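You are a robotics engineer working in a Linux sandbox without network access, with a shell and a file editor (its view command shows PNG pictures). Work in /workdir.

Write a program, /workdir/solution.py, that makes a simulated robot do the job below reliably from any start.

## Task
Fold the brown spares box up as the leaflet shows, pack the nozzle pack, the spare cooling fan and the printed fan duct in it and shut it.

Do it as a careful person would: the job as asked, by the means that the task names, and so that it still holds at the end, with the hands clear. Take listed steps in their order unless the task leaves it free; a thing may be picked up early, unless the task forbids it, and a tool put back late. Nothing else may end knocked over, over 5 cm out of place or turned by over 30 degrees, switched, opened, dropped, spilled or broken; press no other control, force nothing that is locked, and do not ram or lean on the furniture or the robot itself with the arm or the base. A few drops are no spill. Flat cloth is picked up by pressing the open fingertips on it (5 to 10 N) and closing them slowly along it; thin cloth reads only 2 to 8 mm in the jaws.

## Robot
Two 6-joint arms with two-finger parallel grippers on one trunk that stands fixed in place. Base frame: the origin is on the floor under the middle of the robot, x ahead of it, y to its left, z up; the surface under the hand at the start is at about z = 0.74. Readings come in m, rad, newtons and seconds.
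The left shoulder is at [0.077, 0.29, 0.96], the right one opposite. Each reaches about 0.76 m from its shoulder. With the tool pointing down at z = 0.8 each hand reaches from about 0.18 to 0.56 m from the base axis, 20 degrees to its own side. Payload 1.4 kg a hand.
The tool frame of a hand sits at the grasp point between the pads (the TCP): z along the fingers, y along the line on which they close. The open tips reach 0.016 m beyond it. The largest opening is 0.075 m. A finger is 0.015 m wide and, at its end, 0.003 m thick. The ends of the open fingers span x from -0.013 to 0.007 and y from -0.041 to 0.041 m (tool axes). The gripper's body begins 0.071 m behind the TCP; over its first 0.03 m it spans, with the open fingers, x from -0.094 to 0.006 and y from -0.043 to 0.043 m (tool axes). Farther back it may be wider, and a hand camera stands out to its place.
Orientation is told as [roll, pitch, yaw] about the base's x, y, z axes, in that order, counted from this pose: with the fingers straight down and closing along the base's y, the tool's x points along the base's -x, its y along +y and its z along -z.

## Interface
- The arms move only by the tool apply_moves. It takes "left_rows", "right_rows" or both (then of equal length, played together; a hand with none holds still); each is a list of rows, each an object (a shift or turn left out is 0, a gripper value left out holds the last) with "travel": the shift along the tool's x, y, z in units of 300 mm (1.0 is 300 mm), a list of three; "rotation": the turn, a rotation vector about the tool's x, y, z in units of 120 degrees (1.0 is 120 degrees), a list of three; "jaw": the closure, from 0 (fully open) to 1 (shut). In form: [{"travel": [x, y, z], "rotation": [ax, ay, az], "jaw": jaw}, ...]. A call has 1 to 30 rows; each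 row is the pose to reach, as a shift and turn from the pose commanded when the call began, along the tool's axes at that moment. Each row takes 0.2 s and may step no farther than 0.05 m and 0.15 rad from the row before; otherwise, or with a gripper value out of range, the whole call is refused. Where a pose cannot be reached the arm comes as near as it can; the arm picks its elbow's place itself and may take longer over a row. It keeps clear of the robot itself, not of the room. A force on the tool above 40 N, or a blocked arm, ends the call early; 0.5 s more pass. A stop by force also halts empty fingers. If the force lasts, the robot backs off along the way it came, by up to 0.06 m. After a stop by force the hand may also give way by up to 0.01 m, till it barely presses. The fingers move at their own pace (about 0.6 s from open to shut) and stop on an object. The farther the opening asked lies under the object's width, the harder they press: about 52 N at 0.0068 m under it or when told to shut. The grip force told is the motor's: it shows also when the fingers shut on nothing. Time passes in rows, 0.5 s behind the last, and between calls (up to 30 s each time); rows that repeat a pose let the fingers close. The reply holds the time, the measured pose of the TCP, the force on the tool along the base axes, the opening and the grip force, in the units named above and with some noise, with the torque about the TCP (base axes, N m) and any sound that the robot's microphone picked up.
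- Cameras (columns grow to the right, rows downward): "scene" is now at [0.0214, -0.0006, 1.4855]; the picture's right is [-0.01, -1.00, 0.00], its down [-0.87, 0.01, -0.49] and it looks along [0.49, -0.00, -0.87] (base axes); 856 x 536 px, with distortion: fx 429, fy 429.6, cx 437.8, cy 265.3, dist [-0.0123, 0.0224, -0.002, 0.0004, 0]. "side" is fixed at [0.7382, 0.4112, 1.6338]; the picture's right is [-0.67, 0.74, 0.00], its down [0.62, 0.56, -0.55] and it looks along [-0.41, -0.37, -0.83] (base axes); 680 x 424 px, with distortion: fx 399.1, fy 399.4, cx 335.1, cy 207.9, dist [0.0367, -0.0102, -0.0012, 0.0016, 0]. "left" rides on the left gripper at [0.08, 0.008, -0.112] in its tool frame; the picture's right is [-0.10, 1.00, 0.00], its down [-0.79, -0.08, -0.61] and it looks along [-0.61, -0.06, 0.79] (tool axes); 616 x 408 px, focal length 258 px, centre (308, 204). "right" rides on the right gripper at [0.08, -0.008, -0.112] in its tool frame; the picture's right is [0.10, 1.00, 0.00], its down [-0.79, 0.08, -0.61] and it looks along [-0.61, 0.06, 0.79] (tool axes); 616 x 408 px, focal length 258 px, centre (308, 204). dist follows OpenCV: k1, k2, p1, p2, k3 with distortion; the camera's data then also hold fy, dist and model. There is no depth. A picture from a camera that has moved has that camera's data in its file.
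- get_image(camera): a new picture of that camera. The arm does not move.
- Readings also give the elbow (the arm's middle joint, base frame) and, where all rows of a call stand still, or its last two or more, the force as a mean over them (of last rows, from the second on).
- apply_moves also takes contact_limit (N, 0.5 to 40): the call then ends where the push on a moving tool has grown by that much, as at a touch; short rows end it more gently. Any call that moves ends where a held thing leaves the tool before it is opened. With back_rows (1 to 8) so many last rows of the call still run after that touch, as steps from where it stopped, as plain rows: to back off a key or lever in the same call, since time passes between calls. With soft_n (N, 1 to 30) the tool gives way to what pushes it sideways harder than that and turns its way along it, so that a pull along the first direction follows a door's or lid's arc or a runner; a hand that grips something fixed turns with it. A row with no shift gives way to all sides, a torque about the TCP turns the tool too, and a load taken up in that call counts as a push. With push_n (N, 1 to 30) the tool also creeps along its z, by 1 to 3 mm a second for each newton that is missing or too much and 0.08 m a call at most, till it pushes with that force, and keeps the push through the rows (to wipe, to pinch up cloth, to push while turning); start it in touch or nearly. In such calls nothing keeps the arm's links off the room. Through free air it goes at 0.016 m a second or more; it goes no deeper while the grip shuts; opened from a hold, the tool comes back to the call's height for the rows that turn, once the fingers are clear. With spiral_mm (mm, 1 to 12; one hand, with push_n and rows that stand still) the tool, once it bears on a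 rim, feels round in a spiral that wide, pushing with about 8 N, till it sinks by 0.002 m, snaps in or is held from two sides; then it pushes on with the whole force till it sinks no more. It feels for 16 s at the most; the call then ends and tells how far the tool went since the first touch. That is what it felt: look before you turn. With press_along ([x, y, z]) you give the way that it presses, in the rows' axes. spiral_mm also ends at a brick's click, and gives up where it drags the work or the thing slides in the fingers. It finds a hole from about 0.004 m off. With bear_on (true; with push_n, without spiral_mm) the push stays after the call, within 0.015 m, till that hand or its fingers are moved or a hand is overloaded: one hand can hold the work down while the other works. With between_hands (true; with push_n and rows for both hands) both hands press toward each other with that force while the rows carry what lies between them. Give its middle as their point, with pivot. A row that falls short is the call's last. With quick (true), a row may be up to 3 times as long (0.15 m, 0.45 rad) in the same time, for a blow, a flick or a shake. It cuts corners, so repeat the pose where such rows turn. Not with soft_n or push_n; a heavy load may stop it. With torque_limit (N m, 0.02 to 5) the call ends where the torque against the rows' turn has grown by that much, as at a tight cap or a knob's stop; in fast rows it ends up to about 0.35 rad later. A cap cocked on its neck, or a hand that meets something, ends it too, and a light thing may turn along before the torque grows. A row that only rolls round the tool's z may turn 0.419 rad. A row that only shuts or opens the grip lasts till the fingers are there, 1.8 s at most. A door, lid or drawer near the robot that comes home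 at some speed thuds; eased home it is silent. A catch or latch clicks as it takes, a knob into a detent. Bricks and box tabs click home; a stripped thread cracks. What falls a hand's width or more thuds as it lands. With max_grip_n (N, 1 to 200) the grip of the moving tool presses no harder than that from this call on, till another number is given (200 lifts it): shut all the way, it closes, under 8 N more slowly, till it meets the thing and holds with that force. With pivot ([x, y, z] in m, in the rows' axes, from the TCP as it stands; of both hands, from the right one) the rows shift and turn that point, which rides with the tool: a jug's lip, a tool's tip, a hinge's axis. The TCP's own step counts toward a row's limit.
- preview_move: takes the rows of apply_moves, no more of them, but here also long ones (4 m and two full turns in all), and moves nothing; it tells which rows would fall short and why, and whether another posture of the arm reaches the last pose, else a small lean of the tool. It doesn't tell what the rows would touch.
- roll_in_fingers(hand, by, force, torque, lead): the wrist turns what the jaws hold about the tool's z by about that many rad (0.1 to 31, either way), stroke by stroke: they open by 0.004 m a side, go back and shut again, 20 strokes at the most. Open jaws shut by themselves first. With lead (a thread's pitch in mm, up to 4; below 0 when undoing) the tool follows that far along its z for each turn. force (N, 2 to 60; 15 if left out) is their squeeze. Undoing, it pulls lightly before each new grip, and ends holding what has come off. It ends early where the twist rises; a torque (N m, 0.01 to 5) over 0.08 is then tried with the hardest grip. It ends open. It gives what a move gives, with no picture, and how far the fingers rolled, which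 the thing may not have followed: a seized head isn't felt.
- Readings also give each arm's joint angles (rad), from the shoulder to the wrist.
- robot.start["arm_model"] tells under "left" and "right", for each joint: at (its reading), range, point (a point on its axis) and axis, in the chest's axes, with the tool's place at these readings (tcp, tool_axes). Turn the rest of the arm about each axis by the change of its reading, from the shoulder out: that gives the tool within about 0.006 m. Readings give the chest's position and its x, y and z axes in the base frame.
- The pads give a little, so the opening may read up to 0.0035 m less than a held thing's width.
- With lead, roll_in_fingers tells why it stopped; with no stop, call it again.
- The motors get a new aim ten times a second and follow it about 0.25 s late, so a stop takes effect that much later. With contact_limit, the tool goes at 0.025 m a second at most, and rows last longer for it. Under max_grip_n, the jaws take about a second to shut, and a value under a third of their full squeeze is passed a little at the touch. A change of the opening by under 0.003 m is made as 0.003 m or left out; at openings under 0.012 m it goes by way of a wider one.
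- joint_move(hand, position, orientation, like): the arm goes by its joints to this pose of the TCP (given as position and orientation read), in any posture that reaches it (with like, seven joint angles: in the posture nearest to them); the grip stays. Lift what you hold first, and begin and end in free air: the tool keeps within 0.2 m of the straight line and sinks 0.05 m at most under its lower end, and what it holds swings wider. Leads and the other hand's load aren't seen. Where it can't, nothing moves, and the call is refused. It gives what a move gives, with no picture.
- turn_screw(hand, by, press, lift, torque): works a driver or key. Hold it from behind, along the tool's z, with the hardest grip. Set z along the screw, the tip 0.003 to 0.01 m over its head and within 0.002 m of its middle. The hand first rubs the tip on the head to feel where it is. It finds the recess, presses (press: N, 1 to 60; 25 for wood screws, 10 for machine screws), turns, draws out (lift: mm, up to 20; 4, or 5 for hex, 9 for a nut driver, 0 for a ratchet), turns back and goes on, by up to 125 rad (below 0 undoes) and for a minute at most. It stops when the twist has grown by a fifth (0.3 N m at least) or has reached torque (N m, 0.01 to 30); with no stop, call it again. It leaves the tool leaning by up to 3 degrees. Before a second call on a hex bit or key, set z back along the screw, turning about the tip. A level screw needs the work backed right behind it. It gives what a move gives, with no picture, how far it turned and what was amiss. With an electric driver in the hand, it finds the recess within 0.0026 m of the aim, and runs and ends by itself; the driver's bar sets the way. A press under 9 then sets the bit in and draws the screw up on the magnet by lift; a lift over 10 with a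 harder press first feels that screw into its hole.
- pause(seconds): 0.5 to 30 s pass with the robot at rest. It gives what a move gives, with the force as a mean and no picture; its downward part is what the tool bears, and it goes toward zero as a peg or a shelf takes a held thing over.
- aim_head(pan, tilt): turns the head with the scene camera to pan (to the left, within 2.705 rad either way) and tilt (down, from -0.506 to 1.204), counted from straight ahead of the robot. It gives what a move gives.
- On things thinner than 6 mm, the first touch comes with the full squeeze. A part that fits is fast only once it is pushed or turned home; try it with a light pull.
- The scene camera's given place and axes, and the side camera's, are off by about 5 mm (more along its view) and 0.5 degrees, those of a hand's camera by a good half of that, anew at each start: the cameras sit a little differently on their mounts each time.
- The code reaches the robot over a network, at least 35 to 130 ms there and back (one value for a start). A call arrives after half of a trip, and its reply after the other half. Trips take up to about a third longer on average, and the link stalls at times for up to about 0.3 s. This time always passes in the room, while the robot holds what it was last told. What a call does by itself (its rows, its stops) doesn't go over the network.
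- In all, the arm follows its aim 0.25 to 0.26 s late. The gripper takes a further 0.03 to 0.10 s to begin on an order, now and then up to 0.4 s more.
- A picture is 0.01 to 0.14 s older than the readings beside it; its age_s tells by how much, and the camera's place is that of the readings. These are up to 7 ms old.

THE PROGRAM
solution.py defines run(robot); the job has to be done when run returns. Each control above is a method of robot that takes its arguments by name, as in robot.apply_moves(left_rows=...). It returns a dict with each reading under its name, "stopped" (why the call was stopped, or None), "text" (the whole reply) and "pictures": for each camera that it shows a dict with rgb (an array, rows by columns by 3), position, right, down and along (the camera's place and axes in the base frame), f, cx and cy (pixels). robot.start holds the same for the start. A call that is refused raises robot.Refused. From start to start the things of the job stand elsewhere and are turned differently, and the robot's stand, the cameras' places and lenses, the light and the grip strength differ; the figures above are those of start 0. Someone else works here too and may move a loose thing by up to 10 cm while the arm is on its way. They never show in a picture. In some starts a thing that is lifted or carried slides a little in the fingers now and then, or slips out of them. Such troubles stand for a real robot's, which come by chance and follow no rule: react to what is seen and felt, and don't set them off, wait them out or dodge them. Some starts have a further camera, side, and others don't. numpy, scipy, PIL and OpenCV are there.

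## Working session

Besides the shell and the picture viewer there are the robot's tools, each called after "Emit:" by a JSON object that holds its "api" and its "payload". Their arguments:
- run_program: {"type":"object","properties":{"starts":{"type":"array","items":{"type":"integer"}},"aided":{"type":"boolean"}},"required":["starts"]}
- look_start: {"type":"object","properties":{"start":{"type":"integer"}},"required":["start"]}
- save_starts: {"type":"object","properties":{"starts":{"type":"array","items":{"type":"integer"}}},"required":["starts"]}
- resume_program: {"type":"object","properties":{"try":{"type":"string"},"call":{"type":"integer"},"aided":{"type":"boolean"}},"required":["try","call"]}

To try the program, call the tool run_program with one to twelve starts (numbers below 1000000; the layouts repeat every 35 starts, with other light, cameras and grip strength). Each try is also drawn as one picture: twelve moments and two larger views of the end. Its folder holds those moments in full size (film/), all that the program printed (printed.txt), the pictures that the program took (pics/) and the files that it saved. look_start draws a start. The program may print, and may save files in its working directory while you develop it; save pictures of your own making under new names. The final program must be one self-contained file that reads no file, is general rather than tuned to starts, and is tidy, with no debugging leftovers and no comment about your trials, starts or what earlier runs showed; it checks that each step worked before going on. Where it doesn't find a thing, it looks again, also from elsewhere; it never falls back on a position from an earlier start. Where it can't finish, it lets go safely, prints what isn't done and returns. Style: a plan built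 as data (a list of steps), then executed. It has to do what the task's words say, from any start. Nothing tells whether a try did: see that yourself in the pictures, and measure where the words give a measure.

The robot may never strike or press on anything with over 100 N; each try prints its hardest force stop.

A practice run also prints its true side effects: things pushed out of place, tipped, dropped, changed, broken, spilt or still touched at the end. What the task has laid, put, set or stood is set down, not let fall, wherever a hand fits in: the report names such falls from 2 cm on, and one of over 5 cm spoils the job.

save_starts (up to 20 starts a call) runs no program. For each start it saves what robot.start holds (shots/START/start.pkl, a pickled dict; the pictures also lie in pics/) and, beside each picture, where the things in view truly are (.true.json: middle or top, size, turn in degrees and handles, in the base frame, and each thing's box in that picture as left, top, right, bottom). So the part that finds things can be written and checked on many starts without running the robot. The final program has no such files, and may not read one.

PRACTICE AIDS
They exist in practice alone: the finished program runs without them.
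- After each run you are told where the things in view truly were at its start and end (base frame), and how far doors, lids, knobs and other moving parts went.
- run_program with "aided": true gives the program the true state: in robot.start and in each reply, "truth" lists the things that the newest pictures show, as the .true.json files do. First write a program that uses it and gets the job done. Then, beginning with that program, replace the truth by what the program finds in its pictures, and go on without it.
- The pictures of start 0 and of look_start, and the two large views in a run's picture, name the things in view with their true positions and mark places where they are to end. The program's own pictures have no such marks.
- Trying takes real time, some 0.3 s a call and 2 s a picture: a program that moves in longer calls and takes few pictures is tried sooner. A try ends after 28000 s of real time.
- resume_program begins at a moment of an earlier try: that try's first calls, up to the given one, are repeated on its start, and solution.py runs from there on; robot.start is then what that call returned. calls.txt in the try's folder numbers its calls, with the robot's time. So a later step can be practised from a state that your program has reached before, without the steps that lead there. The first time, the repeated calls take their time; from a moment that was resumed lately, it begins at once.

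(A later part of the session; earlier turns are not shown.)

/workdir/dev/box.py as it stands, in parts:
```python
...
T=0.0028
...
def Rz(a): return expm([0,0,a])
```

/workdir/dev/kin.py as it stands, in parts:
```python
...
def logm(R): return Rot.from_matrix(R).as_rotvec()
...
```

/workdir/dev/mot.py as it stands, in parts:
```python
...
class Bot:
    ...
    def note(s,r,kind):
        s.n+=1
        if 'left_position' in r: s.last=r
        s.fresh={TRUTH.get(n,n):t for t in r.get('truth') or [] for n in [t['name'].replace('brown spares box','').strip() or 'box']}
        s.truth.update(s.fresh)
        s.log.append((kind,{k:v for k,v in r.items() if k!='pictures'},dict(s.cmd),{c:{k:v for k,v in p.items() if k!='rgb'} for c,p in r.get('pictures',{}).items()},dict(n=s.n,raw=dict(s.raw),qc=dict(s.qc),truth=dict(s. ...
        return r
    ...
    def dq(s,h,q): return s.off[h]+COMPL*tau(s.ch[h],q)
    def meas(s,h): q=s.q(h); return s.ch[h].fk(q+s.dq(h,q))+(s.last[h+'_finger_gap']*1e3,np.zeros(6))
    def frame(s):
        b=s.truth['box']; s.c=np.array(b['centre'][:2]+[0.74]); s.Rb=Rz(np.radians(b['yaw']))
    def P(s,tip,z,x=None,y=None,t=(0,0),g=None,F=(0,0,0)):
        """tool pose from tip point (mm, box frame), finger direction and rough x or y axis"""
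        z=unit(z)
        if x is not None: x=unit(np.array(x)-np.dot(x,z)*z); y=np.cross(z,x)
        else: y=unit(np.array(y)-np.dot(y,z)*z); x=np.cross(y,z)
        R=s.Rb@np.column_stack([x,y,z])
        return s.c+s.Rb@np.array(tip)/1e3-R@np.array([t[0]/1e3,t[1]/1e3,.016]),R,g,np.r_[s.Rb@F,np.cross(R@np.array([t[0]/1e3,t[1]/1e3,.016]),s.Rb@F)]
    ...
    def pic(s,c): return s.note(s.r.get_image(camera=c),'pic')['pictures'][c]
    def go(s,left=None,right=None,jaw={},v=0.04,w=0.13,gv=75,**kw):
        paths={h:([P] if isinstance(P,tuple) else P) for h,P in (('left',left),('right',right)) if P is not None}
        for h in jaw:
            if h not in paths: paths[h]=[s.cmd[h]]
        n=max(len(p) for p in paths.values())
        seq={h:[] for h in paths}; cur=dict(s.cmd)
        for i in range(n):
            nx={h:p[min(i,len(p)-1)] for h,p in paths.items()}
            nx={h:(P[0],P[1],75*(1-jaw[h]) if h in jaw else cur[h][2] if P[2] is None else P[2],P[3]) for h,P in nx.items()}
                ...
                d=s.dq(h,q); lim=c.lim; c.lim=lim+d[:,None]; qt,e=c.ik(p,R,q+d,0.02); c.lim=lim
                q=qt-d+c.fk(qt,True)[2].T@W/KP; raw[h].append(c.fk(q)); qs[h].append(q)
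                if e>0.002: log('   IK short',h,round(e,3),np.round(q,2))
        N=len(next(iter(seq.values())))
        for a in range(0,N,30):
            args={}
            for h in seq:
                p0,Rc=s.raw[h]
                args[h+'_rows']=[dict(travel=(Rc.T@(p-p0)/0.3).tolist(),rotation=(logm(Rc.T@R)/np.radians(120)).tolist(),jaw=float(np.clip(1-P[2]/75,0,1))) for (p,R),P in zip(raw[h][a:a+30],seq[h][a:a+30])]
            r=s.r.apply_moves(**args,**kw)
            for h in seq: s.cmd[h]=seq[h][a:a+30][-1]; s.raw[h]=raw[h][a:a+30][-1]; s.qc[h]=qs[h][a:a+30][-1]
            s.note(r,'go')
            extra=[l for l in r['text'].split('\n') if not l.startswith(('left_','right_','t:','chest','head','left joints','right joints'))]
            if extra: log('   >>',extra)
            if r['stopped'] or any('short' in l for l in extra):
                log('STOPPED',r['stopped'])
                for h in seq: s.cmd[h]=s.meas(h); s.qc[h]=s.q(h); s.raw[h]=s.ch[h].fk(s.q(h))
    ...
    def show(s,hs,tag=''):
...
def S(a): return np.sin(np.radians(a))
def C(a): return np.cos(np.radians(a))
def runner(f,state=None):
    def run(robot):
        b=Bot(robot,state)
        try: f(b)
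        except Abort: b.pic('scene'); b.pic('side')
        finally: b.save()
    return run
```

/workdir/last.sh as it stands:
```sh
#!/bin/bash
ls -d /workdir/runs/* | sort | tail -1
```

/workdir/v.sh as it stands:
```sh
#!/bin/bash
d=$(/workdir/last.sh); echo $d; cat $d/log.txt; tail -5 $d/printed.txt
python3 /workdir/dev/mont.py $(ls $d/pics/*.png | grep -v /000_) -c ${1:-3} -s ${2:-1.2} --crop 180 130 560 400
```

Emit:
{"api": "run_program", "payload": {"starts": [0], "aided": true}}

```text
start 0: the program ran to its end; ended at 62 s after 45 calls; force stops 0; side effects: none; picture: runs/012_start0/film.png
truly, at the start (base frame, m): brown spares box middle [0.389, 0.134, 0.741], turned -5.0 degrees; nozzle pack middle [0.34, -0.228, 0.758], turned 111.0 degrees; brown spares box inside top [0.389, 0.136, 0.743], turned -5.0 degrees; spare cooling fan middle [0.499, -0.167, 0.759], turned 111.0 degrees; printed fan duct middle [0.42, -0.198, 0.759], turned 111.0 degrees; spares order board middle [0.424, -0.196, 0.744], turned 111.0 degrees; brown spares box left side middle [0.278, 0.144, 0.741], turned to -0.0 degrees (shut 90.0, open 0.0); brown spares box left front ear middle [0.27, 0.049, 0.741], turned to -0.0 degrees (shut 90.0, open 0.0); brown spares box left back ear middle [0.286, 0.237, 0.741], turned to 0.0 degrees (shut 90.0, open 0.0); brown spares box front wall middle [0.381, 0.041, 0.741], turned to -0.0 degrees (shut 90.0, open 0.0); brown spares box back wall middle [0.397, 0.228, 0.741], turned to -0.0 degrees (shut 90.0, open 0.0); brown spares box inner wall middle [0.376, -0.014, 0.741], turned to 0.0 degrees (shut 90.0, open 0.0); brown spares box wall top middle [0.379, 0.013, 0.741], turned to -0.0 degrees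 (shut 90.0, open 0.0); brown spares box left lid wing middle [0.305, 0.327, 0.741], turned to 0.0 degrees (shut 90.0, open 0.0); brown spares box right side middle [0.5, 0.125, 0.741], turned to -0.0 degrees (shut 90.0, open 0.0); brown spares box lid middle [0.404, 0.316, 0.741], turned to -0.0 degrees (shut 90.0, open 0.0)
truly, at the end (base frame, m): brown spares box middle [0.382, 0.138, 0.742], turned -5.0 degrees; nozzle pack middle [0.34, -0.228, 0.758], turned 111.0 degrees; brown spares box inside top [0.382, 0.139, 0.743], turned -5.0 degrees; spare cooling fan middle [0.499, -0.167, 0.759], turned 111.0 degrees; printed fan duct middle [0.42, -0.198, 0.759], turned 111.0 degrees; brown spares box right side middle [0.493, 0.127, 0.742], turned to 0.1 degrees (shut 90.0, open 0.0); brown spares box right back ear middle [0.501, 0.22, 0.742], turned to 0.0 degrees (shut 90.0, open 0.0); brown spares box right front ear middle [0.484, 0.033, 0.742], turned to 0.1 degrees (shut 90.0, open 0.0); brown spares box front wall middle [0.373, 0.044, 0.742], turned to 0.0 degrees (shut 90.0, open 0.0); brown spares box back wall middle [0.391, 0.231, 0.742], turned to 0.0 degrees (shut 90.0, open 0.0); box leaflet middle [0.668, 0.182, 0.873], turned -81.0 degrees; brown spares box wall top middle [0.371, 0.017, 0.742], turned to -0.0 degrees (shut 90.0, open 0.0); brown spares box right lid wing middle [0.499, 0.313, 0.742], turned to 0.0 degrees (shut 90.0, open 0.0); brown spares box inner wall middle [0.368, -0.011, 0.742], turned to -0.0 degrees (shut 90.0, open 0.0); brown spares box lid middle [0.399, 0.319, 0.742], turned to -0.0 degrees (shut 90.0, open 0.0); brown spares box left side middle [0.272, 0.148, 0.749], turned to 17.3 degrees (shut 90.0, open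 0.0)
truly, parts that move: brown spares box left side turns from 90 (shut) to 0 (open) degrees: -0 at the start, -0 to 44.5 on the way, 17.3 at the end; brown spares box left front ear turns from 90 (shut) to 0 (open) degrees: -0 at the start, -0 to -0 on the way, 0 at the end; brown spares box left back ear turns from 90 (shut) to 0 (open) degrees: 0 at the start, 0 to 0 on the way, 0 at the end; brown spares box front wall turns from 90 (shut) to 0 (open) degrees: -0 at the start, -0 to 0.1 on the way, 0 at the end; brown spares box back wall turns from 90 (shut) to 0 (open) degrees: -0 at the start, -0 to -0 on the way, 0 at the end; brown spares box inner wall turns from 90 (shut) to 0 (open) degrees: 0 at the start, 0 to 0 on the way, -0 at the end; brown spares box wall top turns from 90 (shut) to 0 (open) degrees: -0 at the start, -0 to -0 on the way, -0 at the end; brown spares box left lid wing turns from 90 (shut) to 0 (open) degrees: 0 at the start, 0 to 0 on the way, 0 at the end
```

```bash
cd /workdir; ./v.sh 3 1
```

```text
/workdir/runs/012_start0
  3  l:-103,2,14.9 e 1,-1,1 F 0,0,2 g75 | box 0,0,1 y-5 t0 
  4  l:-104,-0,-0.3 e -0,-3,7 F 4,-2,20 g75 | box 0,0,2 y-5 t0 
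  5 grip l:-103,2,0.3 e -4,-1,6 F -4,-1,15 g68 | box -1,-0,1 y-5 t0 sideL=2
  6 up l:-98,4,11.7 e -3,1,4 F -3,1,11 g64 | box -1,-0,1 y-5 t0 sideL=8
  7 rel l:-105,4,16.6 e -3,1,3 F 3,-1,-0 g75 | box -1,-0,1 y-5 t0 sideL=8
  8  l:-105,3,58.6 e -1,0,-1 F 3,-2,-1 g75 | box -1,-0,2 y-5 t0 sideL=8
  9  l:-105,3,58.6 e -1,0,-1 F 3,-2,-1 g75 | box -1,-0,2 y-5 t0 sideL=8
 10  l:-102,3,15.1 e 2,-0,1 F 0,1,3 g75 | box -1,-0,2 y-5 t0 sideL=8
 11  l:-105,0,-0.3 e -1,-3,7 F 3,0,20 g74 | box -1,-0,2 y-5 t0 sideL=8
 12 grip l:-104,3,0.0 e -5,0,6 F -5,-2,16 g68 | box -2,-0,1 y-5 t0 sideL=10
 13 up l:-99,5,11.1 e -4,2,4 F -4,1,10 g62 | box -2,-0,1 y-5 t0 sideL=39
 14 rel l:-105,5,17.4 e -4,2,3 F 3,-3,-2 g74 | box -1,-0,2 y-5 t0 sideL=14
 15  l:-104,4,58.5 e -0,1,-1 F 1,0,-2 g75 | box -1,-0,2 y-5 t0 sideL=14
 16  l:-104,4,58.5 e -0,1,-1 F 1,0,-2 g75 | box -1,-0,2 y-5 t0 sideL=14
 17  l:-103,3,15.8 e 1,-0,2 F 1,0,2 g75 | box -1,-0,2 y-5 t0 sideL=14
 18  l:-105,1,-0.7 e -1,-2,7 F 4,-2,18 g74 | box -1,-0,1 y-5 t0 sideL=14
 19 grip l:-103,2,0.4 e -4,-1,6 F -3,-1,16 g66 | box -2,-0,1 y-5 t0 sideL=17
 20 up l:-98,4,11.0 e -4,1,4 F -6,-0,14 g61 | box -1,-0,1 y-5 t0 sideL=44
 21 rel l:-106,4,16.9 e -5,1,3 F 2,-1,2 g74 | box -1,-0,1 y-5 t0 sideL=17
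 22  l:-104,5,58.1 e -0,2,-2 F 4,-2,-1 g74 | box -1,-0,2 y-5 t0 sideL=17
 23  l:-104,5,58.1 e -0,2,-2 F 4,-2,-1 g74 | box -1,-0,2 y-5 t0 sideL=17
 25  l:106,2,16.8 e 2,-1,3 F 2,-1,0 g74 | box -1,-0,2 y-5 t0 sideL=17
 26  l:106,2,-1.7 e 2,-1,6 F -11,2,12 g74 | box -1,-0,2 y-5 t0 sideL=17
 27 grip l:107,1,-1.2 e 7,-2,5 F 2,-1,13 g67 | box -1,-0,1 y-5 t0 sideL=17
 28 up l:99,-1,13.1 e 6,-4,7 F 2,-2,13 g57 | box 0,0,1 y-5 t0 sideL=17
 29 rel l:104,4,20.7 e 3,1,7 F -5,2,1 g75 | box -3,2,2 y-5 t0 sideL=17
 30  l:104,3,61.1 e 0,-0,1 F -1,1,-1 g75 | box -3,2,2 y-5 t0 sideL=17
 31  l:104,3,61.1 e 0,-0,1 F -1,1,-1 g75 | box -3,2,2 y-5 t0 sideL=17
 32  l:103,3,16.0 e -1,0,2 F -2,0,2 g75 | box -3,2,2 y-5 t0 sideL=17
 33  l:105,3,-1.5 e 1,-0,6 F -6,1,12 g74 | box -3,2,2 y-5 t0 sideL=17
 34 grip l:107,1,-1.0 e 8,-2,5 F 2,-2,12 g65 | box -3,2,1 y-5 t0 sideL=17
 35 up l:101,-2,14.2 e 8,-5,8 F 2,-1,13 g58 | box -2,2,1 y-5 t0 sideL=17
 36 rel l:105,4,25.2 e 4,1,11 F 1,-0,2 g74 | box -5,3,2 y-5 t0 sideL=17
 37  l:105,2,61.3 e 1,-1,1 F -8,4,1 g74 | box -5,3,2 y-5 t0 sideL=17
 38  l:105,2,61.3 e 1,-1,1 F -8,4,1 g74 | box -5,3,2 y-5 t0 sideL=17
 39  l:104,3,16.6 e -0,0,3 F -10,3,1 g74 | box -5,3,2 y-5 t0 sideL=17
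 40  l:106,2,-0.9 e 2,-1,7 F -1,-1,10 g74 | box -5,3,2 y-5 t0 sideL=17
 41 grip l:109,1,-0.7 e 9,-2,5 F 4,-1,11 g68 | box -5,3,1 y-5 t0 sideL=17
 42 up l:101,-2,13.5 e 8,-5,7 F 3,-2,11 g58 | box -4,2,1 y-5 t0 sideL=17
 43 rel l:104,3,19.9 e 3,0,6 F -5,3,2 g74 | box -7,3,2 y-5 t0 sideL=17
 44  l:105,3,62.0 e 1,0,2 F -10,3,0 g74 | box -7,3,2 y-5 t0 sideL=17
 45  l:105,3,62.0 e 1,0,2 F -10,3,0 g74 | box -7,3,2 y-5 t0 sideL=17
```

```bash
cd /workdir; sed -n 18,24p runs/012_start0/calls.txt | cut -c1-200; cat > solution.py <<'EOF'
import sys; sys.path.insert(0,'/workdir/dev')
from mot import *
def f(b):
    b.c=np.array([.388,.134,.74]); b.Rb=Rz(np.radians(-5)); P=b.P
    Z=np.array([0,0,1.])
    def mk(c,u,xl):
        c=np.array(c+(0,),float); u=np.array(u+(0,),float); xl=np.array(xl,float)
        def Q(d,z,lean,g,F=0):
            zd=u*S(lean)-Z*C(lean); s=-np.sign(np.cross(zd,xl)@u)
            return P(c-u*d+Z*z,zd,xl,t=(-3,s*g/2),g=g,F=(0,0,-F))
        return Q
    Q=mk((-86.5,0),(-1,0),(0,1,0))
    b.show('l')
    for d,lean,g in ((20,22,52),(18,10,45),(16,0,35),(14,0,22),(10,0,12)):
        b.go(left=Q(d,-5,lean,g,10),gv=3); b.show('l')
    b.note(b.r.pause(seconds=1),'p'); b.show('l'); b.pic('left')
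    b.go(left=Q(14,-3,0,70,5),gv=10); b.show('l','rel')
    b.note(b.r.pause(seconds=10),'p'); b.show('l');
    b.go(left=Q(3,-3,0,6,5),gv=5); b.show('l')
    b.note(b.r.pause(seconds=20),'p'); b.show('l');
    b.go(left=Q(14,-3,0,70,5),gv=10); b.show('l','rel')
    b.go(left=Q(2,-3,0,4,5),gv=5); b.show('l')
    b.go(left=Q(3,0,28,0),w=.05); b.show('l'); b.pic('left')
    b.go(left=Q(14,0,10,70),gv=10); b.show('l','rel')
    b.go(left=Q(14,80,0,70)); b.show('l'); b.pic('left')
run=runner(f,('012_start0',20))
EOF
```

```text
18 26.0 s apply_moves
19 27.4 s apply_moves
20 29.4 s apply_moves
21 30.5 s apply_moves
22 31.7 s apply_moves
23 31.8 s get_image
24 33.6 s apply_moves
```

Emit:
{"api": "resume_program", "payload": {"try": "012_start0", "call": 20, "aided": true}}

```text
start 0: the program ran to its end; ended at 88 s after 18 calls; force stops 0; side effects: none; picture: runs/013_start0/film.png
truly, at the start (base frame, m): brown spares box middle [0.389, 0.134, 0.741], turned -5.0 degrees; nozzle pack middle [0.34, -0.228, 0.758], turned 111.0 degrees; brown spares box inside top [0.389, 0.136, 0.743], turned -5.0 degrees; spare cooling fan middle [0.499, -0.167, 0.759], turned 111.0 degrees; printed fan duct middle [0.42, -0.198, 0.759], turned 111.0 degrees; spares order board middle [0.424, -0.196, 0.744], turned 111.0 degrees; brown spares box left side middle [0.278, 0.144, 0.741], turned to -0.0 degrees (shut 90.0, open 0.0); brown spares box left front ear middle [0.27, 0.049, 0.741], turned to -0.0 degrees (shut 90.0, open 0.0); brown spares box left back ear middle [0.286, 0.237, 0.741], turned to 0.0 degrees (shut 90.0, open 0.0); brown spares box front wall middle [0.381, 0.041, 0.741], turned to -0.0 degrees (shut 90.0, open 0.0); brown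 spares box back wall middle [0.397, 0.228, 0.741], turned to -0.0 degrees (shut 90.0, open 0.0); brown spares box inner wall middle [0.376, -0.014, 0.741], turned to 0.0 degrees (shut 90.0, open 0.0); brown spares box wall top middle [0.379, 0.013, 0.741], turned to -0.0 degrees (shut 90.0, open 0.0); brown spares box left lid wing middle [0.305, 0.327, 0.741], turned to 0.0 degrees (shut 90.0, open 0.0); brown spares box right side middle [0.5, 0.125, 0.741], turned to -0.0 degrees (shut 90.0, open 0.0); brown spares box lid middle [0.404, 0.316, 0.741], turned to -0.0 degrees (shut 90.0, open 0.0)
truly, at the end (base frame, m): brown spares box middle [0.417, 0.14, 0.742], turned -3.0 degrees; nozzle pack middle [0.34, -0.228, 0.758], turned 111.0 degrees; brown spares box inside top [0.417, 0.141, 0.743], turned -3.0 degrees; spare cooling fan middle [0.499, -0.167, 0.759], turned 111.0 degrees; printed fan duct middle [0.42, -0.198, 0.759], turned 111.0 degrees; brown spares box left side middle [0.306, 0.145, 0.745], turned to 8.5 degrees (shut 90.0, open 0.0); brown spares box left back ear middle [0.311, 0.238, 0.745], turned to 0.3 degrees (shut 90.0, open 0.0); brown spares box left front ear middle [0.302, 0.05, 0.745], turned to 0.1 degrees (shut 90.0, open 0.0); brown spares box back wall middle [0.421, 0.233, 0.742], turned to 0.0 degrees (shut 90.0, open 0.0); brown spares box front wall middle [0.413, 0.046, 0.742], turned to 0.1 degrees (shut 90.0, open 0.0); brown spares box left lid wing middle [0.325, 0.329, 0.742], turned to 0.4 degrees (shut 90.0, open 0.0); brown spares box wall top middle [0.411, 0.018, 0.742], turned to -0.0 degrees (shut 90.0, open 0.0); brown spares box inner wall middle [0.41, -0.009, 0.742], turned to -0.0 degrees (shut 90.0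, open 0.0); brown spares box lid middle [0.425, 0.322, 0.742], turned to -0.0 degrees (shut 90.0, open 0.0); brown spares box right side middle [0.528, 0.134, 0.742], turned to 0.1 degrees (shut 90.0, open 0.0); brown spares box right back ear middle [0.532, 0.228, 0.742], turned to 0.0 degrees (shut 90.0, open 0.0)
truly, parts that move: brown spares box left side turns from 90 (shut) to 0 (open) degrees: -0 at the start, -0 to 44.5 on the way, 8.5 at the end; brown spares box left front ear turns from 90 (shut) to 0 (open) degrees: -0 at the start, -0 to 0.1 on the way, 0.1 at the end; brown spares box left back ear turns from 90 (shut) to 0 (open) degrees: 0 at the start, 0 to 0.3 on the way, 0.3 at the end; brown spares box front wall turns from 90 (shut) to 0 (open) degrees: -0 at the start, -0 to 0.2 on the way, 0.1 at the end; brown spares box back wall turns from 90 (shut) to 0 (open) degrees: -0 at the start, -0 to 0.1 on the way, 0 at the end; brown spares box inner wall turns from 90 (shut) to 0 (open) degrees: 0 at the start, 0 to 0 on the way, -0 at the end; brown spares box wall top turns from 90 (shut) to 0 (open) degrees: -0 at the start, -0 to -0 on the way, -0 at the end; brown spares box left lid wing turns from 90 (shut) to 0 (open) degrees: 0 at the start, 0 to 0.4 on the way, 0.4 at the end
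```

```bash
cd /workdir; ./v.sh 3 1
```

```text
/workdir/runs/013_start0
 20  l:-97,4,11.0 e -4,1,4 F -6,1,13 g61 | box 0,0,1 y-5 t0 sideL=44
 21  l:-97,3,9.3 e -6,-0,5 F 0,-0,13 g51 | box 8,1,1 y-4 t0 sideL=18
 22  l:-97,2,4.6 e -6,-1,6 F -1,-1,15 g44 | box 7,1,1 y-4 t0 sideL=14
 23  l:-95,2,1.4 e -7,-1,6 F -0,-1,17 g34 | box 7,1,2 y-4 t0 sideL=2
 24  l:-89,2,0.7 e -6,-1,6 F -3,-0,16 g22 | box 6,-0,1 y-5 t0 sideL=2
 25  l:-86,1,0.9 e -4,-2,6 F -3,-1,15 g13 | box 5,-1,2 y-5 t0 sideL=2
 26  l:-86,1,0.9 e -4,-2,6 F -1,0,16 g13 | box 5,-1,2 y-5 t0 sideL=2
 28 rel l:-106,1,2.0 e 2,-2,5 F 1,-1,11 g70 | box 13,2,1 y-4 t0 sideL=10
 29  l:-106,1,2.0 e 2,-2,5 F -1,-1,10 g70 | box 13,2,1 y-4 t0 sideL=10
 30  l:-105,4,13.3 e -19,1,16 F -8,-2,21 g19 | box 15,0,1 y-5 t0 sideL=28
 31  l:-104,5,13.5 e -18,2,16 F -8,-1,21 g19 | box 16,0,1 y-5 t0 sideL=28
 32 rel l:-116,3,2.9 e -9,0,6 F -1,-0,10 g70 | box 25,4,2 y-3 t0 
 33  l:-94,3,1.5 e -7,0,4 F -2,-0,10 g3 | box 14,0,3 y-6 t1 sideL=1
 34  l:-86,4,2.3 e -2,1,2 F -3,1,1 g0 | box 17,0,2 y-4 t0 sideL=8
 36 rel l:-109,5,8.9 e -2,2,3 F 2,-0,3 g69 | box 28,9,2 y-3 t0 sideL=2
 37  l:-106,3,79.3 e 2,-0,-1 F 0,0,-1 g69 | box 28,9,2 y-3 t0 sideL=8
```

```bash
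cd /workdir; cat > solution.py <<'EOF'
import sys; sys.path.insert(0,'/workdir/dev')
from mot import *
def f(b):
    b.frame(); P=b.P
    def Rp(z,F=0): return P((30,-100,z),(0,S(25),-C(25)),(0,1,0),g=75,F=(0,0,-F))
    def Q(x,z,t=20): return P((x,10,z),(S(t),0,-C(t)),(1,0,0),t=(7,0),g=0)
    b.go(left=Q(-120,80),right=Rp(120)); b.go(right=Rp(20)); b.go(right=[Rp(-6),Rp(-6),Rp(-6,10)],v=.007); b.show('lr')
    b.go(left=[Q(-143,40),Q(-143,4)],v=.02); b.show('lr')
    def E(a): return Q(-86.5-49*C(a)+5,49*S(a)-10)
    b.go(left=[E(17),E(30),E(45),E(60)],v=.007); b.show('lr')
    def A(a,r=33): return Q(-86.5-r*C(a)-1.5*S(a),1.5+r*S(a)-1.5*C(a),10)
    for top in (75,90,110,130,150,170):
        b.go(left=[A(a) for a in range(60,top+1,5)],v=.01); b.show('lr',top)
        b.go(left=[A(a) for a in range(top,59,-10)],v=.01)
        if top<110: b.go(left=Q(-135,12),v=.01)
        else: b.go(left=Q(-125,28),v=.01)
        b.show('l','rel')
    b.note(b.r.pause(seconds=20),'p'); b.show('l'); b.pic('left'); b.pic('side')
run=runner(f,('012_start0',24))
EOF
```

```text
(no output)
```

Emit:
{"api": "resume_program", "payload": {"try": "012_start0", "call": 22, "aided": true}}

```text
start 0: the program ran to its end; ended at 33 s after 3 calls; force stops 0; side effects: none; picture: runs/014_start0/film.png
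truly, at the start (base frame, m): brown spares box middle [0.389, 0.134, 0.741], turned -5.0 degrees; nozzle pack middle [0.34, -0.228, 0.758], turned 111.0 degrees; brown spares box inside top [0.389, 0.136, 0.743], turned -5.0 degrees; spare cooling fan middle [0.499, -0.167, 0.759], turned 111.0 degrees; printed fan duct middle [0.42, -0.198, 0.759], turned 111.0 degrees; spares order board middle [0.424, -0.196, 0.744], turned 111.0 degrees; brown spares box left side middle [0.278, 0.144, 0.741], turned to -0.0 degrees (shut 90.0, open 0.0); brown spares box left front ear middle [0.27, 0.049, 0.741], turned to -0.0 degrees (shut 90.0, open 0.0); brown spares box left back ear middle [0.286, 0.237, 0.741], turned to 0.0 degrees (shut 90.0, open 0.0); brown spares box front wall middle [0.381, 0.041, 0.741], turned to -0.0 degrees (shut 90.0, open 0.0); brown spares box back wall middle [0.397, 0.228, 0.741], turned to -0.0 degrees (shut 90.0, open 0.0); brown spares box inner wall middle [0.376, -0.014, 0.741], turned to 0.0 degrees (shut 90.0, open 0.0); brown spares box wall top middle [0.379, 0.013, 0.741], turned to -0.0 degrees (shut 90.0, open 0.0); brown spares box left lid wing middle [0.305, 0.327, 0.741], turned to 0.0 degrees (shut 90.0, open 0.0); brown spares box right side middle [0.5, 0.125, 0.741], turned to -0.0 degrees (shut 90.0, open 0.0); brown spares box lid middle [0.404, 0.316, 0.741], turned to -0.0 degrees (shut 90.0, open 0.0)
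truly, at the end (base frame, m): brown spares box middle [0.388, 0.134, 0.742], turned -5.0 degrees; nozzle pack middle [0.34, -0.228, 0.758], turned 111.0 degrees; brown spares box inside top [0.388, 0.136, 0.743], turned -5.0 degrees; spare cooling fan middle [0.499, -0.167, 0.759], turned 111.0 degrees; printed fan duct middle [0.42, -0.198, 0.759], turned 111.0 degrees; brown spares box left side middle [0.278, 0.144, 0.749], turned to 17.3 degrees (shut 90.0, open 0.0); brown spares box left back ear middle [0.286, 0.237, 0.749], turned to 0.0 degrees (shut 90.0, open 0.0); brown spares box left front ear middle [0.27, 0.049, 0.749], turned to 0.0 degrees (shut 90.0, open 0.0); brown spares box back wall middle [0.396, 0.228, 0.742], turned to -0.0 degrees (shut 90.0, open 0.0); brown spares box front wall middle [0.38, 0.041, 0.742], turned to 0.1 degrees (shut 90.0, open 0.0); brown spares box left lid wing middle [0.304, 0.328, 0.742], turned to 0.0 degrees (shut 90.0, open 0.0); brown spares box wall top middle [0.377, 0.013, 0.742], turned to -0.0 degrees (shut 90.0, open 0.0); brown spares box inner wall middle [0.375, -0.014, 0.742], turned to -0.0 degrees (shut 90.0, open 0.0); brown spares box lid middle [0.403, 0.316, 0.741], turned to -0.0 degrees (shut 90.0, open 0.0); brown spares box right side middle [0.498, 0.125, 0.742], turned to 0.1 degrees (shut 90.0, open 0.0); brown spares box right back ear middle [0.506, 0.218, 0.742], turned to 0.0 degrees (shut 90.0, open 0.0)
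truly, parts that move: brown spares box left side turns from 90 (shut) to 0 (open) degrees: -0 at the start, -0 to 44.5 on the way, 17.3 at the end; brown spares box left front ear turns from 90 (shut) to 0 (open) degrees: -0 at the start, -0 to -0 on the way, 0 at the end; brown spares box left back ear turns from 90 (shut) to 0 (open) degrees: 0 at the start, 0 to 0 on the way, 0 at the end; brown spares box front wall turns from 90 (shut) to 0 (open) degrees: -0 at the start, -0 to 0.1 on the way, 0.1 at the end; brown spares box back wall turns from 90 (shut) to 0 (open) degrees: -0 at the start, -0 to -0 on the way, -0 at the end; brown spares box inner wall turns from 90 (shut) to 0 (open) degrees: 0 at the start, 0 to 0 on the way, -0 at the end; brown spares box wall top turns from 90 (shut) to 0 (open) degrees: -0 at the start, -0 to -0 on the way, -0 at the end; brown spares box left lid wing turns from 90 (shut) to 0 (open) degrees: 0 at the start, 0 to 0 on the way, 0 at the end
```

```bash
cd /workdir; ./v.sh 3 1
```

```text
/workdir/runs/014_start0
   IK short left 0.014 [ 0.8   0.01  2.51  0.4   1.78 -2.04]
   IK short left 0.03 [ 0.85 -0.07  2.62  0.35  1.8  -2.04]
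   IK short left 0.045 [ 0.9  -0.15  2.71  0.32  1.81 -2.04]
   IK short left 0.059 [ 0.96 -0.23  2.8   0.3   1.83 -2.04]
   IK short right 0.022 [0.53 0.47 1.75 0.64 1.18 2.04]
   IK short right 0.052 [0.56 0.5  1.76 0.58 1.18 2.04]
   >> ["left hand out of reach, approached as far as the arm can: row 2 (row 2: the arm would meet the robot's body; short by 0.006 m and 0.035 rad)"]
STOPPED None
```

```bash
cd /workdir
cat > solution.py <<'EOF'
import sys; sys.path.insert(0,'/workdir/dev')
from mot import *
def f(b):
    b.frame(); P=b.P
    def Rp(z,F=0): return P((30,-100,z),(0,S(25),-C(25)),(0,-1,0),g=75,F=(0,0,-F))
    def Q(x,z,t=10,g=60): return P((x,20,z),(S(t),0,-C(t)),(0,1,0),t=(-3,-g/2),g=g)
    b.go(left=Q(-140,60),right=Rp(120)); b.show('l'); b.go(right=Rp(20)); b.go(right=[Rp(-6),Rp(-6),Rp(-6,10)],v=.007); b.show('lr')
    b.go(left=[Q(-143,40),Q(-143,4)],v=.02); b.show('lr')
    def E(a): return Q(-86.5-49*C(a)+4,49*S(a)-10)
    b.go(left=[E(17),E(30),E(45),E(60)],v=.007); b.show('lr')
    def A(a,r=33): return Q(-86.5-r*C(a)-1.5*S(a),1.5+r*S(a)-1.5*C(a),10 if a<100 else 0)
    for top in (75,90,110,130,150,170):
        b.go(left=[A(a) for a in range(60,top+1,5)],v=.01); b.show('lr',top)
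        b.go(left=[A(a) for a in range(top,59,-10)],v=.01)
        if top<110: b.go(left=Q(-135,18),v=.01)
        else: b.go(left=Q(-125,28),v=.01)
        b.show('l','rel')
    b.note(b.r.pause(seconds=20),'p'); b.show('l'); b.pic('left'); b.pic('side')
run=runner(f,('012_start0',22))
EOF
python3 - <<'EOF'
import numpy as np
z=np.array([np.sin(.17),0,-np.cos(.17)]);print(np.cross(z,[0,1,0]))
EOF
```

```text
[ 0.98558477 -0.          0.16918235]
```

Emit:
{"api": "resume_program", "payload": {"try": "012_start0", "call": 22, "aided": true}}

```text
start 0: the program ran to its end; ended at 106 s after 26 calls; force stops 0; side effects: spares box front is still touched; picture: runs/015_start0/film.png
truly, at the start (base frame, m): brown spares box middle [0.389, 0.134, 0.741], turned -5.0 degrees; nozzle pack middle [0.34, -0.228, 0.758], turned 111.0 degrees; brown spares box inside top [0.389, 0.136, 0.743], turned -5.0 degrees; spare cooling fan middle [0.499, -0.167, 0.759], turned 111.0 degrees; printed fan duct middle [0.42, -0.198, 0.759], turned 111.0 degrees; spares order board middle [0.424, -0.196, 0.744], turned 111.0 degrees; brown spares box left side middle [0.278, 0.144, 0.741], turned to -0.0 degrees (shut 90.0, open 0.0); brown spares box left front ear middle [0.27, 0.049, 0.741], turned to -0.0 degrees (shut 90.0, open 0.0); brown spares box left back ear middle [0.286, 0.237, 0.741], turned to 0.0 degrees (shut 90.0, open 0.0); brown spares box front wall middle [0.381, 0.041, 0.741], turned to -0.0 degrees (shut 90.0, open 0.0); brown spares box back wall middle [0.397, 0.228, 0.741], turned to -0.0 degrees (shut 90.0, open 0.0); brown spares box inner wall middle [0.376, -0.014, 0.741], turned to 0.0 degrees (shut 90.0, open 0.0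); brown spares box wall top middle [0.379, 0.013, 0.741], turned to -0.0 degrees (shut 90.0, open 0.0); brown spares box left lid wing middle [0.305, 0.327, 0.741], turned to 0.0 degrees (shut 90.0, open 0.0); brown spares box right side middle [0.5, 0.125, 0.741], turned to -0.0 degrees (shut 90.0, open 0.0); brown spares box lid middle [0.404, 0.316, 0.741], turned to -0.0 degrees (shut 90.0, open 0.0)
truly, at the end (base frame, m): brown spares box middle [0.395, 0.138, 0.742], turned -8.0 degrees; nozzle pack middle [0.34, -0.228, 0.758], turned 111.0 degrees; brown spares box inside top [0.395, 0.14, 0.743], turned -8.0 degrees; spare cooling fan middle [0.499, -0.167, 0.759], turned 111.0 degrees; printed fan duct middle [0.42, -0.198, 0.759], turned 111.0 degrees; brown spares box wall top middle [0.379, 0.018, 0.742], turned to 0.4 degrees (shut 90.0, open 0.0); brown spares box front wall middle [0.383, 0.045, 0.741], turned to -0.0 degrees (shut 90.0, open 0.0); brown spares box left side middle [0.286, 0.153, 0.749], turned to 18.6 degrees (shut 90.0, open 0.0); brown spares box inner wall middle [0.375, -0.009, 0.742], turned to -0.0 degrees (shut 90.0, open 0.0); brown spares box left back ear middle [0.299, 0.245, 0.749], turned to 0.0 degrees (shut 90.0, open 0.0); brown spares box right front ear middle [0.493, 0.03, 0.742], turned to 1.3 degrees (shut 90.0, open 0.0); brown spares box left front ear middle [0.274, 0.059, 0.749], turned to 0.3 degrees (shut 90.0, open 0.0); brown spares box back wall middle [0.408, 0.231, 0.742], turned to -0.0 degrees (shut 90.0, open 0.0); brown spares box right side middle [0.505, 0.124, 0.742], turned to 0.1 degrees (shut 90.0, open 0.0); brown spares box left lid wing middle [0.32, 0.335, 0.742], turned to 0.0 degrees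 (shut 90.0, open 0.0); brown spares box lid middle [0.419, 0.319, 0.742], turned to 0.0 degrees (shut 90.0, open 0.0)
truly, parts that move: brown spares box left side turns from 90 (shut) to 0 (open) degrees: -0 at the start, -0 to 44.5 on the way, 18.6 at the end; brown spares box left front ear turns from 90 (shut) to 0 (open) degrees: -0 at the start, -0 to 0.3 on the way, 0.3 at the end; brown spares box left back ear turns from 90 (shut) to 0 (open) degrees: 0 at the start, 0 to 0 on the way, 0 at the end; brown spares box front wall turns from 90 (shut) to 0 (open) degrees: -0 at the start, -0 to 2.6 on the way, -0 at the end; brown spares box back wall turns from 90 (shut) to 0 (open) degrees: -0 at the start, -0.9 to -0 on the way, -0 at the end; brown spares box inner wall turns from 90 (shut) to 0 (open) degrees: 0 at the start, 0 to 0 on the way, -0 at the end; brown spares box wall top turns from 90 (shut) to 0 (open) degrees: -0 at the start, -0 to 0.4 on the way, 0.4 at the end; brown spares box left lid wing turns from 90 (shut) to 0 (open) degrees: 0 at the start, 0 to 0 on the way, 0 at the end
```

```bash
cd /workdir; ./v.sh 3 1
```

```text
/workdir/runs/015_start0
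 23  l:-110,23,63.6 e -0,0,-2 F 2,-1,-0 g61 | box 0,0,2 y-5 t0 sideL=17
 25  l:-110,23,63.6 e -0,0,-2 F 1,-1,-0 g61 | r:30,-101,-2.1 e -0,-1,4 F -2,-1,11 g75 | box -0,1,2 y-5 t0 sideL=17
 26  l:-113,21,10.4 e 1,-2,1 F 0,1,1 g61 | r:30,-101,-2.1 e -0,-1,4 F 0,-0,10 g75 | box -0,1,2 y-5 t0 sideL=17
 27  l:-94,28,30.9 e -17,5,-7 F -3,-0,-3 g62 | r:30,-100,-1.9 e 0,0,4 F -0,1,10 g75 | box 1,1,5 y-6 t3 front=2 sideL=34 fearR=2 back=-1
 28 75 l:-88,32,32.1 e -21,9,-6 F -4,1,-1 g62 | r:31,-99,-1.7 e 1,1,4 F 1,-0,9 g75 | box 6,2,5 y-7 t3 front=3 sideL=36 fearR=2 back=-1
 30 rel l:-106,25,21.5 e -1,2,-2 F 2,-1,1 g61 | box 6,2,2 y-7 t0 sideL=19 fearR=1
 31 90 l:-77,28,38.4 e -18,5,-1 F -7,2,2 g61 | r:31,-99,-2.5 e 1,1,3 F 1,1,9 g75 | box 6,2,2 y-7 t0 sideL=19 fearR=1
 33 rel l:-105,23,22.5 e 0,0,-1 F 1,2,0 g61 | box 6,2,2 y-7 t0 sideL=19 fearR=1
 34 110 l:-84,31,31.6 e -37,8,-1 F -7,0,1 g61 | r:34,-101,-2.2 e 4,-1,4 F 2,1,9 g74 | box 10,-0,2 y-8 t0 sideL=19 fearR=1
 36 rel l:-95,24,32.8 e 0,1,-0 F 2,-1,-1 g61 | box 10,-0,2 y-8 t0 sideL=19 fearR=1
 37 130 l:-66,35,26.5 e -30,12,-1 F -8,3,2 g61 | r:35,-101,-2.1 e 5,-1,4 F 2,-0,9 g74 | box 11,-1,2 y-8 t0 sideL=19 fearR=1
 39 rel l:-94,24,33.2 e 1,1,-0 F 3,-3,-2 g61 | box 8,1,2 y-7 t0 sideL=19 fearR=1
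 40 150 l:-65,34,26.0 e -36,11,7 F -11,4,8 g61 | r:37,-102,-2.1 e 7,-2,4 F 3,-1,9 g74 | box 12,-1,2 y-8 t0 sideL=19 fearR=1
 42 rel l:-94,25,33.1 e 1,2,-0 F 4,-1,-0 g61 | box 9,1,2 y-7 t0 sideL=19 fearR=1
 43 170 l:-47,32,6.4 e -23,9,-2 F -5,3,0 g61 | r:39,-105,-2.3 e 9,-5,4 F 2,-2,12 g74 | box 14,-2,2 y-7 t0 sideL=19 fearR=1
 45 rel l:-94,25,33.7 e 1,2,0 F 2,-1,-1 g61 | box 7,5,2 y-8 t0 sideL=19 fearR=1
 46  l:-94,25,33.7 e 1,2,0 F 2,-0,-0 g61 | box 7,5,2 y-8 t0 sideL=19 fearR=1
```

```bash
cd /workdir; cat > solution.py <<'EOF'
import sys; sys.path.insert(0,'/workdir/dev')
from mot import *
def f(b):
    b.frame(); P=b.P
    Z=np.array([0,0,1.])
    def mk(c,u,xl):
        c=np.array(c+(0,),float); u=np.array(u+(0,),float); xl=np.array(xl,float)
        def Q(d,z,lean,g,F=0):
            zd=u*S(lean)-Z*C(lean); s=-np.sign(np.cross(zd,xl)@u)
            return P(c-u*d+Z*z,zd,xl,t=(-3,s*g/2),g=g,F=(0,0,-F))
        return Q
    name,L='flap',40; Q=mk((0,246.2),(0,1),(-1,0,0)); a0=0
    b.go(left=Q(28,100,0,75),right=P((0,-250,250),(0,S(20),-C(20)),(-1,0,0)));b.pic('left')
    for rep in range(4):
        d=28
        b.go(left=Q(d,15,-2,75)); b.show('l')
        b.go(left=[Q(d,-5,-2,75),Q(d,-5,-2,75),Q(d,-5,-4,75,10)],v=.005); b.show('l')
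        def arc(a,sq=3):
            ex=L*C(a); ez=L*S(a); e0=L*S(a0)+2
            ph=np.degrees(np.arctan2(ez,d+ex)-np.arcsin(e0/np.hypot(d+ex,ez)))+2
            g=(d+ex)*C(ph)+ez*S(ph)-sq
            return Q(d,-5,ph-2,g,10),ph
        b.go(left=arc(a0)[0],gv=3); b.show('l','grip')
        for k in (0,30,60):
            b.go(left=[arc(a0+k+a,4)[0] for a in range(5,31,5)],gv=5,w=.13); b.show('l','up')
        b.pic('left')
        b.go(left=Q(d,0,arc(a0+90)[1],75),gv=10,v=.01); b.show('l','rel')
        b.go(left=Q(d,60,0,75)); b.show('l'); b.pic('left'); b.show('l')
        a0=b.truth[name]['now']
        if a0>60: break
run=runner(f)
EOF
```

```text
(no output)
```

Emit:
{"api": "run_program", "payload": {"starts": [0], "aided": true}}

```text
start 0: the program ran to its end; ended at 58 s after 42 calls; force stops 0; side effects: none; picture: runs/016_start0/film.png
truly, at the start (base frame, m): brown spares box middle [0.389, 0.134, 0.741], turned -5.0 degrees; nozzle pack middle [0.34, -0.228, 0.758], turned 111.0 degrees; brown spares box inside top [0.389, 0.136, 0.743], turned -5.0 degrees; spare cooling fan middle [0.499, -0.167, 0.759], turned 111.0 degrees; printed fan duct middle [0.42, -0.198, 0.759], turned 111.0 degrees; spares order board middle [0.424, -0.196, 0.744], turned 111.0 degrees; brown spares box left side middle [0.278, 0.144, 0.741], turned to -0.0 degrees (shut 90.0, open 0.0); brown spares box left front ear middle [0.27, 0.049, 0.741], turned to -0.0 degrees (shut 90.0, open 0.0); brown spares box left back ear middle [0.286, 0.237, 0.741], turned to 0.0 degrees (shut 90.0, open 0.0); brown spares box front wall middle [0.381, 0.041, 0.741], turned to -0.0 degrees (shut 90.0, open 0.0); brown spares box back wall middle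 [0.397, 0.228, 0.741], turned to -0.0 degrees (shut 90.0, open 0.0); brown spares box inner wall middle [0.376, -0.014, 0.741], turned to 0.0 degrees (shut 90.0, open 0.0); brown spares box wall top middle [0.379, 0.013, 0.741], turned to -0.0 degrees (shut 90.0, open 0.0); brown spares box left lid wing middle [0.305, 0.327, 0.741], turned to 0.0 degrees (shut 90.0, open 0.0); brown spares box right side middle [0.5, 0.125, 0.741], turned to -0.0 degrees (shut 90.0, open 0.0); brown spares box lid middle [0.404, 0.316, 0.741], turned to -0.0 degrees (shut 90.0, open 0.0)
truly, at the end (base frame, m): brown spares box middle [0.388, 0.134, 0.742], turned -4.0 degrees; nozzle pack middle [0.34, -0.228, 0.758], turned 111.0 degrees; brown spares box inside top [0.388, 0.135, 0.743], turned -4.0 degrees; spare cooling fan middle [0.499, -0.167, 0.759], turned 111.0 degrees; printed fan duct middle [0.42, -0.198, 0.759], turned 111.0 degrees; brown spares box lid flap middle [0.407, 0.399, 0.742], turned to 0.0 degrees (shut 90.0, open 0.0); brown spares box lid middle [0.401, 0.315, 0.741], turned to 0.0 degrees (shut 90.0, open 0.0); brown spares box right lid wing middle [0.502, 0.311, 0.742], turned to 0.0 degrees (shut 90.0, open 0.0); brown spares box left lid wing middle [0.301, 0.326, 0.742], turned to 0.0 degrees (shut 90.0, open 0.0); brown spares box back wall middle [0.395, 0.227, 0.742], turned to -0.0 degrees (shut 90.0, open 0.0); brown spares box right back ear middle [0.505, 0.218, 0.742], turned to -0.0 degrees (shut 90.0, open 0.0); brown spares box left back ear middle [0.284, 0.235, 0.742], turned to -0.0 degrees (shut 90.0, open 0.0); spares order board middle [0.424, -0.196, 0.744], turned 111.0 degrees; brown spares box right side middle [0.499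, 0.125, 0.742], turned to 0.0 degrees (shut 90.0, open 0.0); brown spares box left side middle [0.277, 0.142, 0.742], turned to 0.0 degrees (shut 90.0, open 0.0); brown spares box inner wall middle [0.377, -0.015, 0.742], turned to 0.0 degrees (shut 90.0, open 0.0)
truly, parts that move: brown spares box left side turns from 90 (shut) to 0 (open) degrees: -0 at the start, -0 to -0 on the way, 0 at the end; brown spares box left front ear turns from 90 (shut) to 0 (open) degrees: -0 at the start, -0 to -0 on the way, -0 at the end; brown spares box left back ear turns from 90 (shut) to 0 (open) degrees: 0 at the start, 0 to 0 on the way, -0 at the end; brown spares box front wall turns from 90 (shut) to 0 (open) degrees: -0 at the start, -0 to -0 on the way, -0 at the end; brown spares box back wall turns from 90 (shut) to 0 (open) degrees: -0 at the start, -0 to -0 on the way, -0 at the end; brown spares box inner wall turns from 90 (shut) to 0 (open) degrees: 0 at the start, 0 to 0 on the way, 0 at the end; brown spares box wall top turns from 90 (shut) to 0 (open) degrees: -0 at the start, -0 to -0 on the way, -0 at the end; brown spares box left lid wing turns from 90 (shut) to 0 (open) degrees: 0 at the start, 0 to 0 on the way, 0 at the end
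```

```bash
cd /workdir; ./v.sh 3 1
```

```text
/workdir/runs/016_start0
  3  l:-1,256,16.1 e 2,1,2 F 1,-0,3 g75 | box 0,0,1 y-5 t0 
  4  l:-2,258,0.4 e 1,3,8 F -2,-3,12 g74 | box 0,0,2 y-5 t0 
  5 grip l:-2,259,-1.3 e 1,9,5 F -2,-1,12 g65 | box 0,0,2 y-5 t0 
  6 up l:-0,254,8.5 e 3,6,5 F 1,1,13 g62 | box 0,0,2 y-5 t0 
  7 up l:-0,244,15.7 e 3,3,5 F -3,2,12 g55 | box 0,0,2 y-5 t0 
  8 up l:-1,235,17.9 e 2,3,5 F -4,1,14 g46 | box -0,1,2 y-5 t0 
 10 rel l:-2,243,35.6 e 1,3,5 F -2,0,0 g75 | box 0,0,2 y-5 t0 
 11  l:-3,256,61.6 e 0,0,2 F -4,-1,0 g75 | box 0,0,2 y-5 t0 
 12  l:-3,256,61.6 e 0,0,2 F -4,-1,0 g75 | box 0,0,2 y-5 t0 
 13  l:-2,255,16.5 e 1,-0,3 F -4,-0,2 g75 | box 0,0,2 y-5 t0 
 14  l:-1,258,0.2 e 2,2,8 F 1,-4,14 g74 | box 0,0,2 y-5 t0 
 15 grip l:-1,260,-1.4 e 2,9,5 F 2,-0,13 g65 | box -1,-1,2 y-5 t0 
 16 up l:1,253,8.7 e 4,5,5 F 1,2,12 g62 | box -1,-1,2 y-5 t0 
 17 up l:1,244,15.6 e 4,2,5 F -1,0,12 g55 | box 0,0,2 y-5 t0 
 18 up l:1,233,18.1 e 4,1,5 F -3,1,12 g46 | box 0,0,2 y-5 t0 
 20 rel l:-0,243,35.3 e 3,3,5 F 1,-0,1 g75 | box 0,0,2 y-5 t0 
 21  l:-3,255,61.2 e 0,-0,1 F -5,-1,0 g75 | box -1,-0,2 y-5 t0 
 22  l:-3,255,61.2 e 0,-0,1 F -5,-1,0 g75 | box -1,-0,2 y-5 t0 
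 23  l:-2,256,16.0 e 1,1,2 F 2,1,3 g75 | box -1,-0,2 y-5 t0 
 24  l:-2,257,0.0 e 1,2,8 F -3,-4,14 g74 | box -1,-0,2 y-5 t0 
 25 grip l:-1,259,-1.3 e 2,9,5 F 4,0,11 g65 | box -1,-1,2 y-5 t0 
 26 up l:0,254,9.0 e 3,6,5 F 1,1,12 g61 | box -1,-1,2 y-5 t0 
 27 up l:0,244,15.3 e 3,3,5 F -0,1,12 g54 | box -1,-0,2 y-5 t0 
 28 up l:0,233,17.6 e 3,1,5 F -2,1,12 g44 | box -1,-0,2 y-5 t0 
 30 rel l:-0,242,35.7 e 3,2,5 F 6,-2,-2 g75 | box -1,-0,2 y-5 t0 
 31  l:-2,257,61.6 e 1,1,2 F -0,-0,-1 g75 | box -1,-0,2 y-4 t0 
 32  l:-2,257,61.6 e 1,1,2 F -0,-0,-1 g75 | box -1,-0,2 y-4 t0 
 33  l:-2,256,17.1 e 1,0,3 F -4,-2,2 g75 | box -1,-0,2 y-4 t0 
 34  l:-2,258,-0.4 e 1,2,7 F -2,-3,14 g74 | box -1,-0,2 y-4 t0 
 35 grip l:-1,260,-1.3 e 2,10,5 F -1,-0,12 g65 | box -1,-1,2 y-5 t0 
 36 up l:0,254,8.3 e 3,6,5 F 1,2,14 g62 | box -1,-1,2 y-5 t0 
 37 up l:0,244,15.4 e 3,3,5 F -1,2,11 g54 | box -1,-0,2 y-5 t0 
 38 up l:0,233,18.2 e 3,2,5 F -1,2,13 g46 | box -1,-0,2 y-5 t0 
 40 rel l:-2,243,35.3 e 1,3,5 F 2,-0,2 g75 | box -1,-0,2 y-4 t0 
 41  l:-2,256,62.3 e 1,-0,2 F 2,-0,1 g75 | box -1,-0,2 y-4 t0 
 42  l:-2,256,62.3 e 1,-0,2 F 2,-0,1 g75 | box -1,-0,2 y-4 t0 
```

```bash
cd /workdir; python3 - <<'EOF'
s=open('dev/mot.py').read()
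s=s.replace("def go(s,left=None,right=None,jaw={},v=0.04,w=0.13,gv=75,**kw):","def go(s,left=None,right=None,jaw={},v=0.04,w=0.13,gv=75,shut=False,**kw):")
s=s.replace("jaw=float(np.clip(1-P[2]/75,0,1)))","jaw=1.0 if shut else float(np.clip(1-P[2]/75,0,1)))")
s=s.replace("""g{s.last[h+'_finger_gap']*1e3:.0f} |\"""","""g{s.last[h+'_finger_gap']*1e3:.0f}/{s.last[h+'_grip_force']:.0f} dR {','.join(f'{x:.1f}' for x in np.degrees(s.Rb.T@logm(R@Rc.T)))} |\"""")
open('dev/mot.py','w').write(s)
EOF
cat > solution.py <<'EOF'
import sys; sys.path.insert(0,'/workdir/dev')
from mot import *
def f(b):
    b.frame(); P=b.P
    Z=np.array([0,0,1.])
    def mk(c,u,xl):
        c=np.array(c+(0,),float); u=np.array(u+(0,),float); xl=np.array(xl,float)
        def Q(d,z,lean,g,F=0):
            zd=u*S(lean)-Z*C(lean); s=-np.sign(np.cross(zd,xl)@u)
            return P(c-u*d+Z*z,zd,xl,t=(-3,s*g/2),g=g,F=(0,0,-F))
        return Q
    name,L='flap',40; Q=mk((0,246.2),(0,1),(-1,0,0)); a0=0
    b.go(left=Q(28,100,0,75),right=P((0,-250,250),(0,S(20),-C(20)),(-1,0,0)));b.pic('left')
    for rep in range(2):
        d=30
        b.go(left=Q(d,15,-2,75),max_grip_n=9); b.show('l')
        b.go(left=[Q(d,-3,-2,75),Q(d,-3,-2,75),Q(d,-3,-2,75,15)],v=.005); b.show('l')
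        def arc(a,sq=0):
            ex=L*C(a); ez=L*S(a); e0=L*S(a0)+2
            ph=np.degrees(np.arctan2(ez,d+ex)-np.arcsin(e0/np.hypot(d+ex,ez)))+1
            g=(d+ex)*C(ph)+ez*S(ph)-sq
            return Q(d,-3,ph,g,15),ph
        b.go(left=[arc(a0)[0]]*5,shut=True); b.show('l','grip')
        b.go(left=[arc(a0+a)[0] for a in range(1,9)],shut=True); b.show('l','grip')
        for k in (10,40,70):
            b.go(left=[arc(a0+k+a)[0] for a in range(5,31,5)],shut=True); b.show('l','up')
        b.pic('left')
        b.go(left=Q(d,0,arc(a0+90)[1],75),gv=10,v=.01); b.show('l','rel')
        b.go(left=Q(d,60,0,75)); b.show('l'); b.pic('left'); b.show('l')
        a0=b.truth[name]['now']
        if a0>40: break
run=runner(f)
EOF
```

```text
(no output)
```

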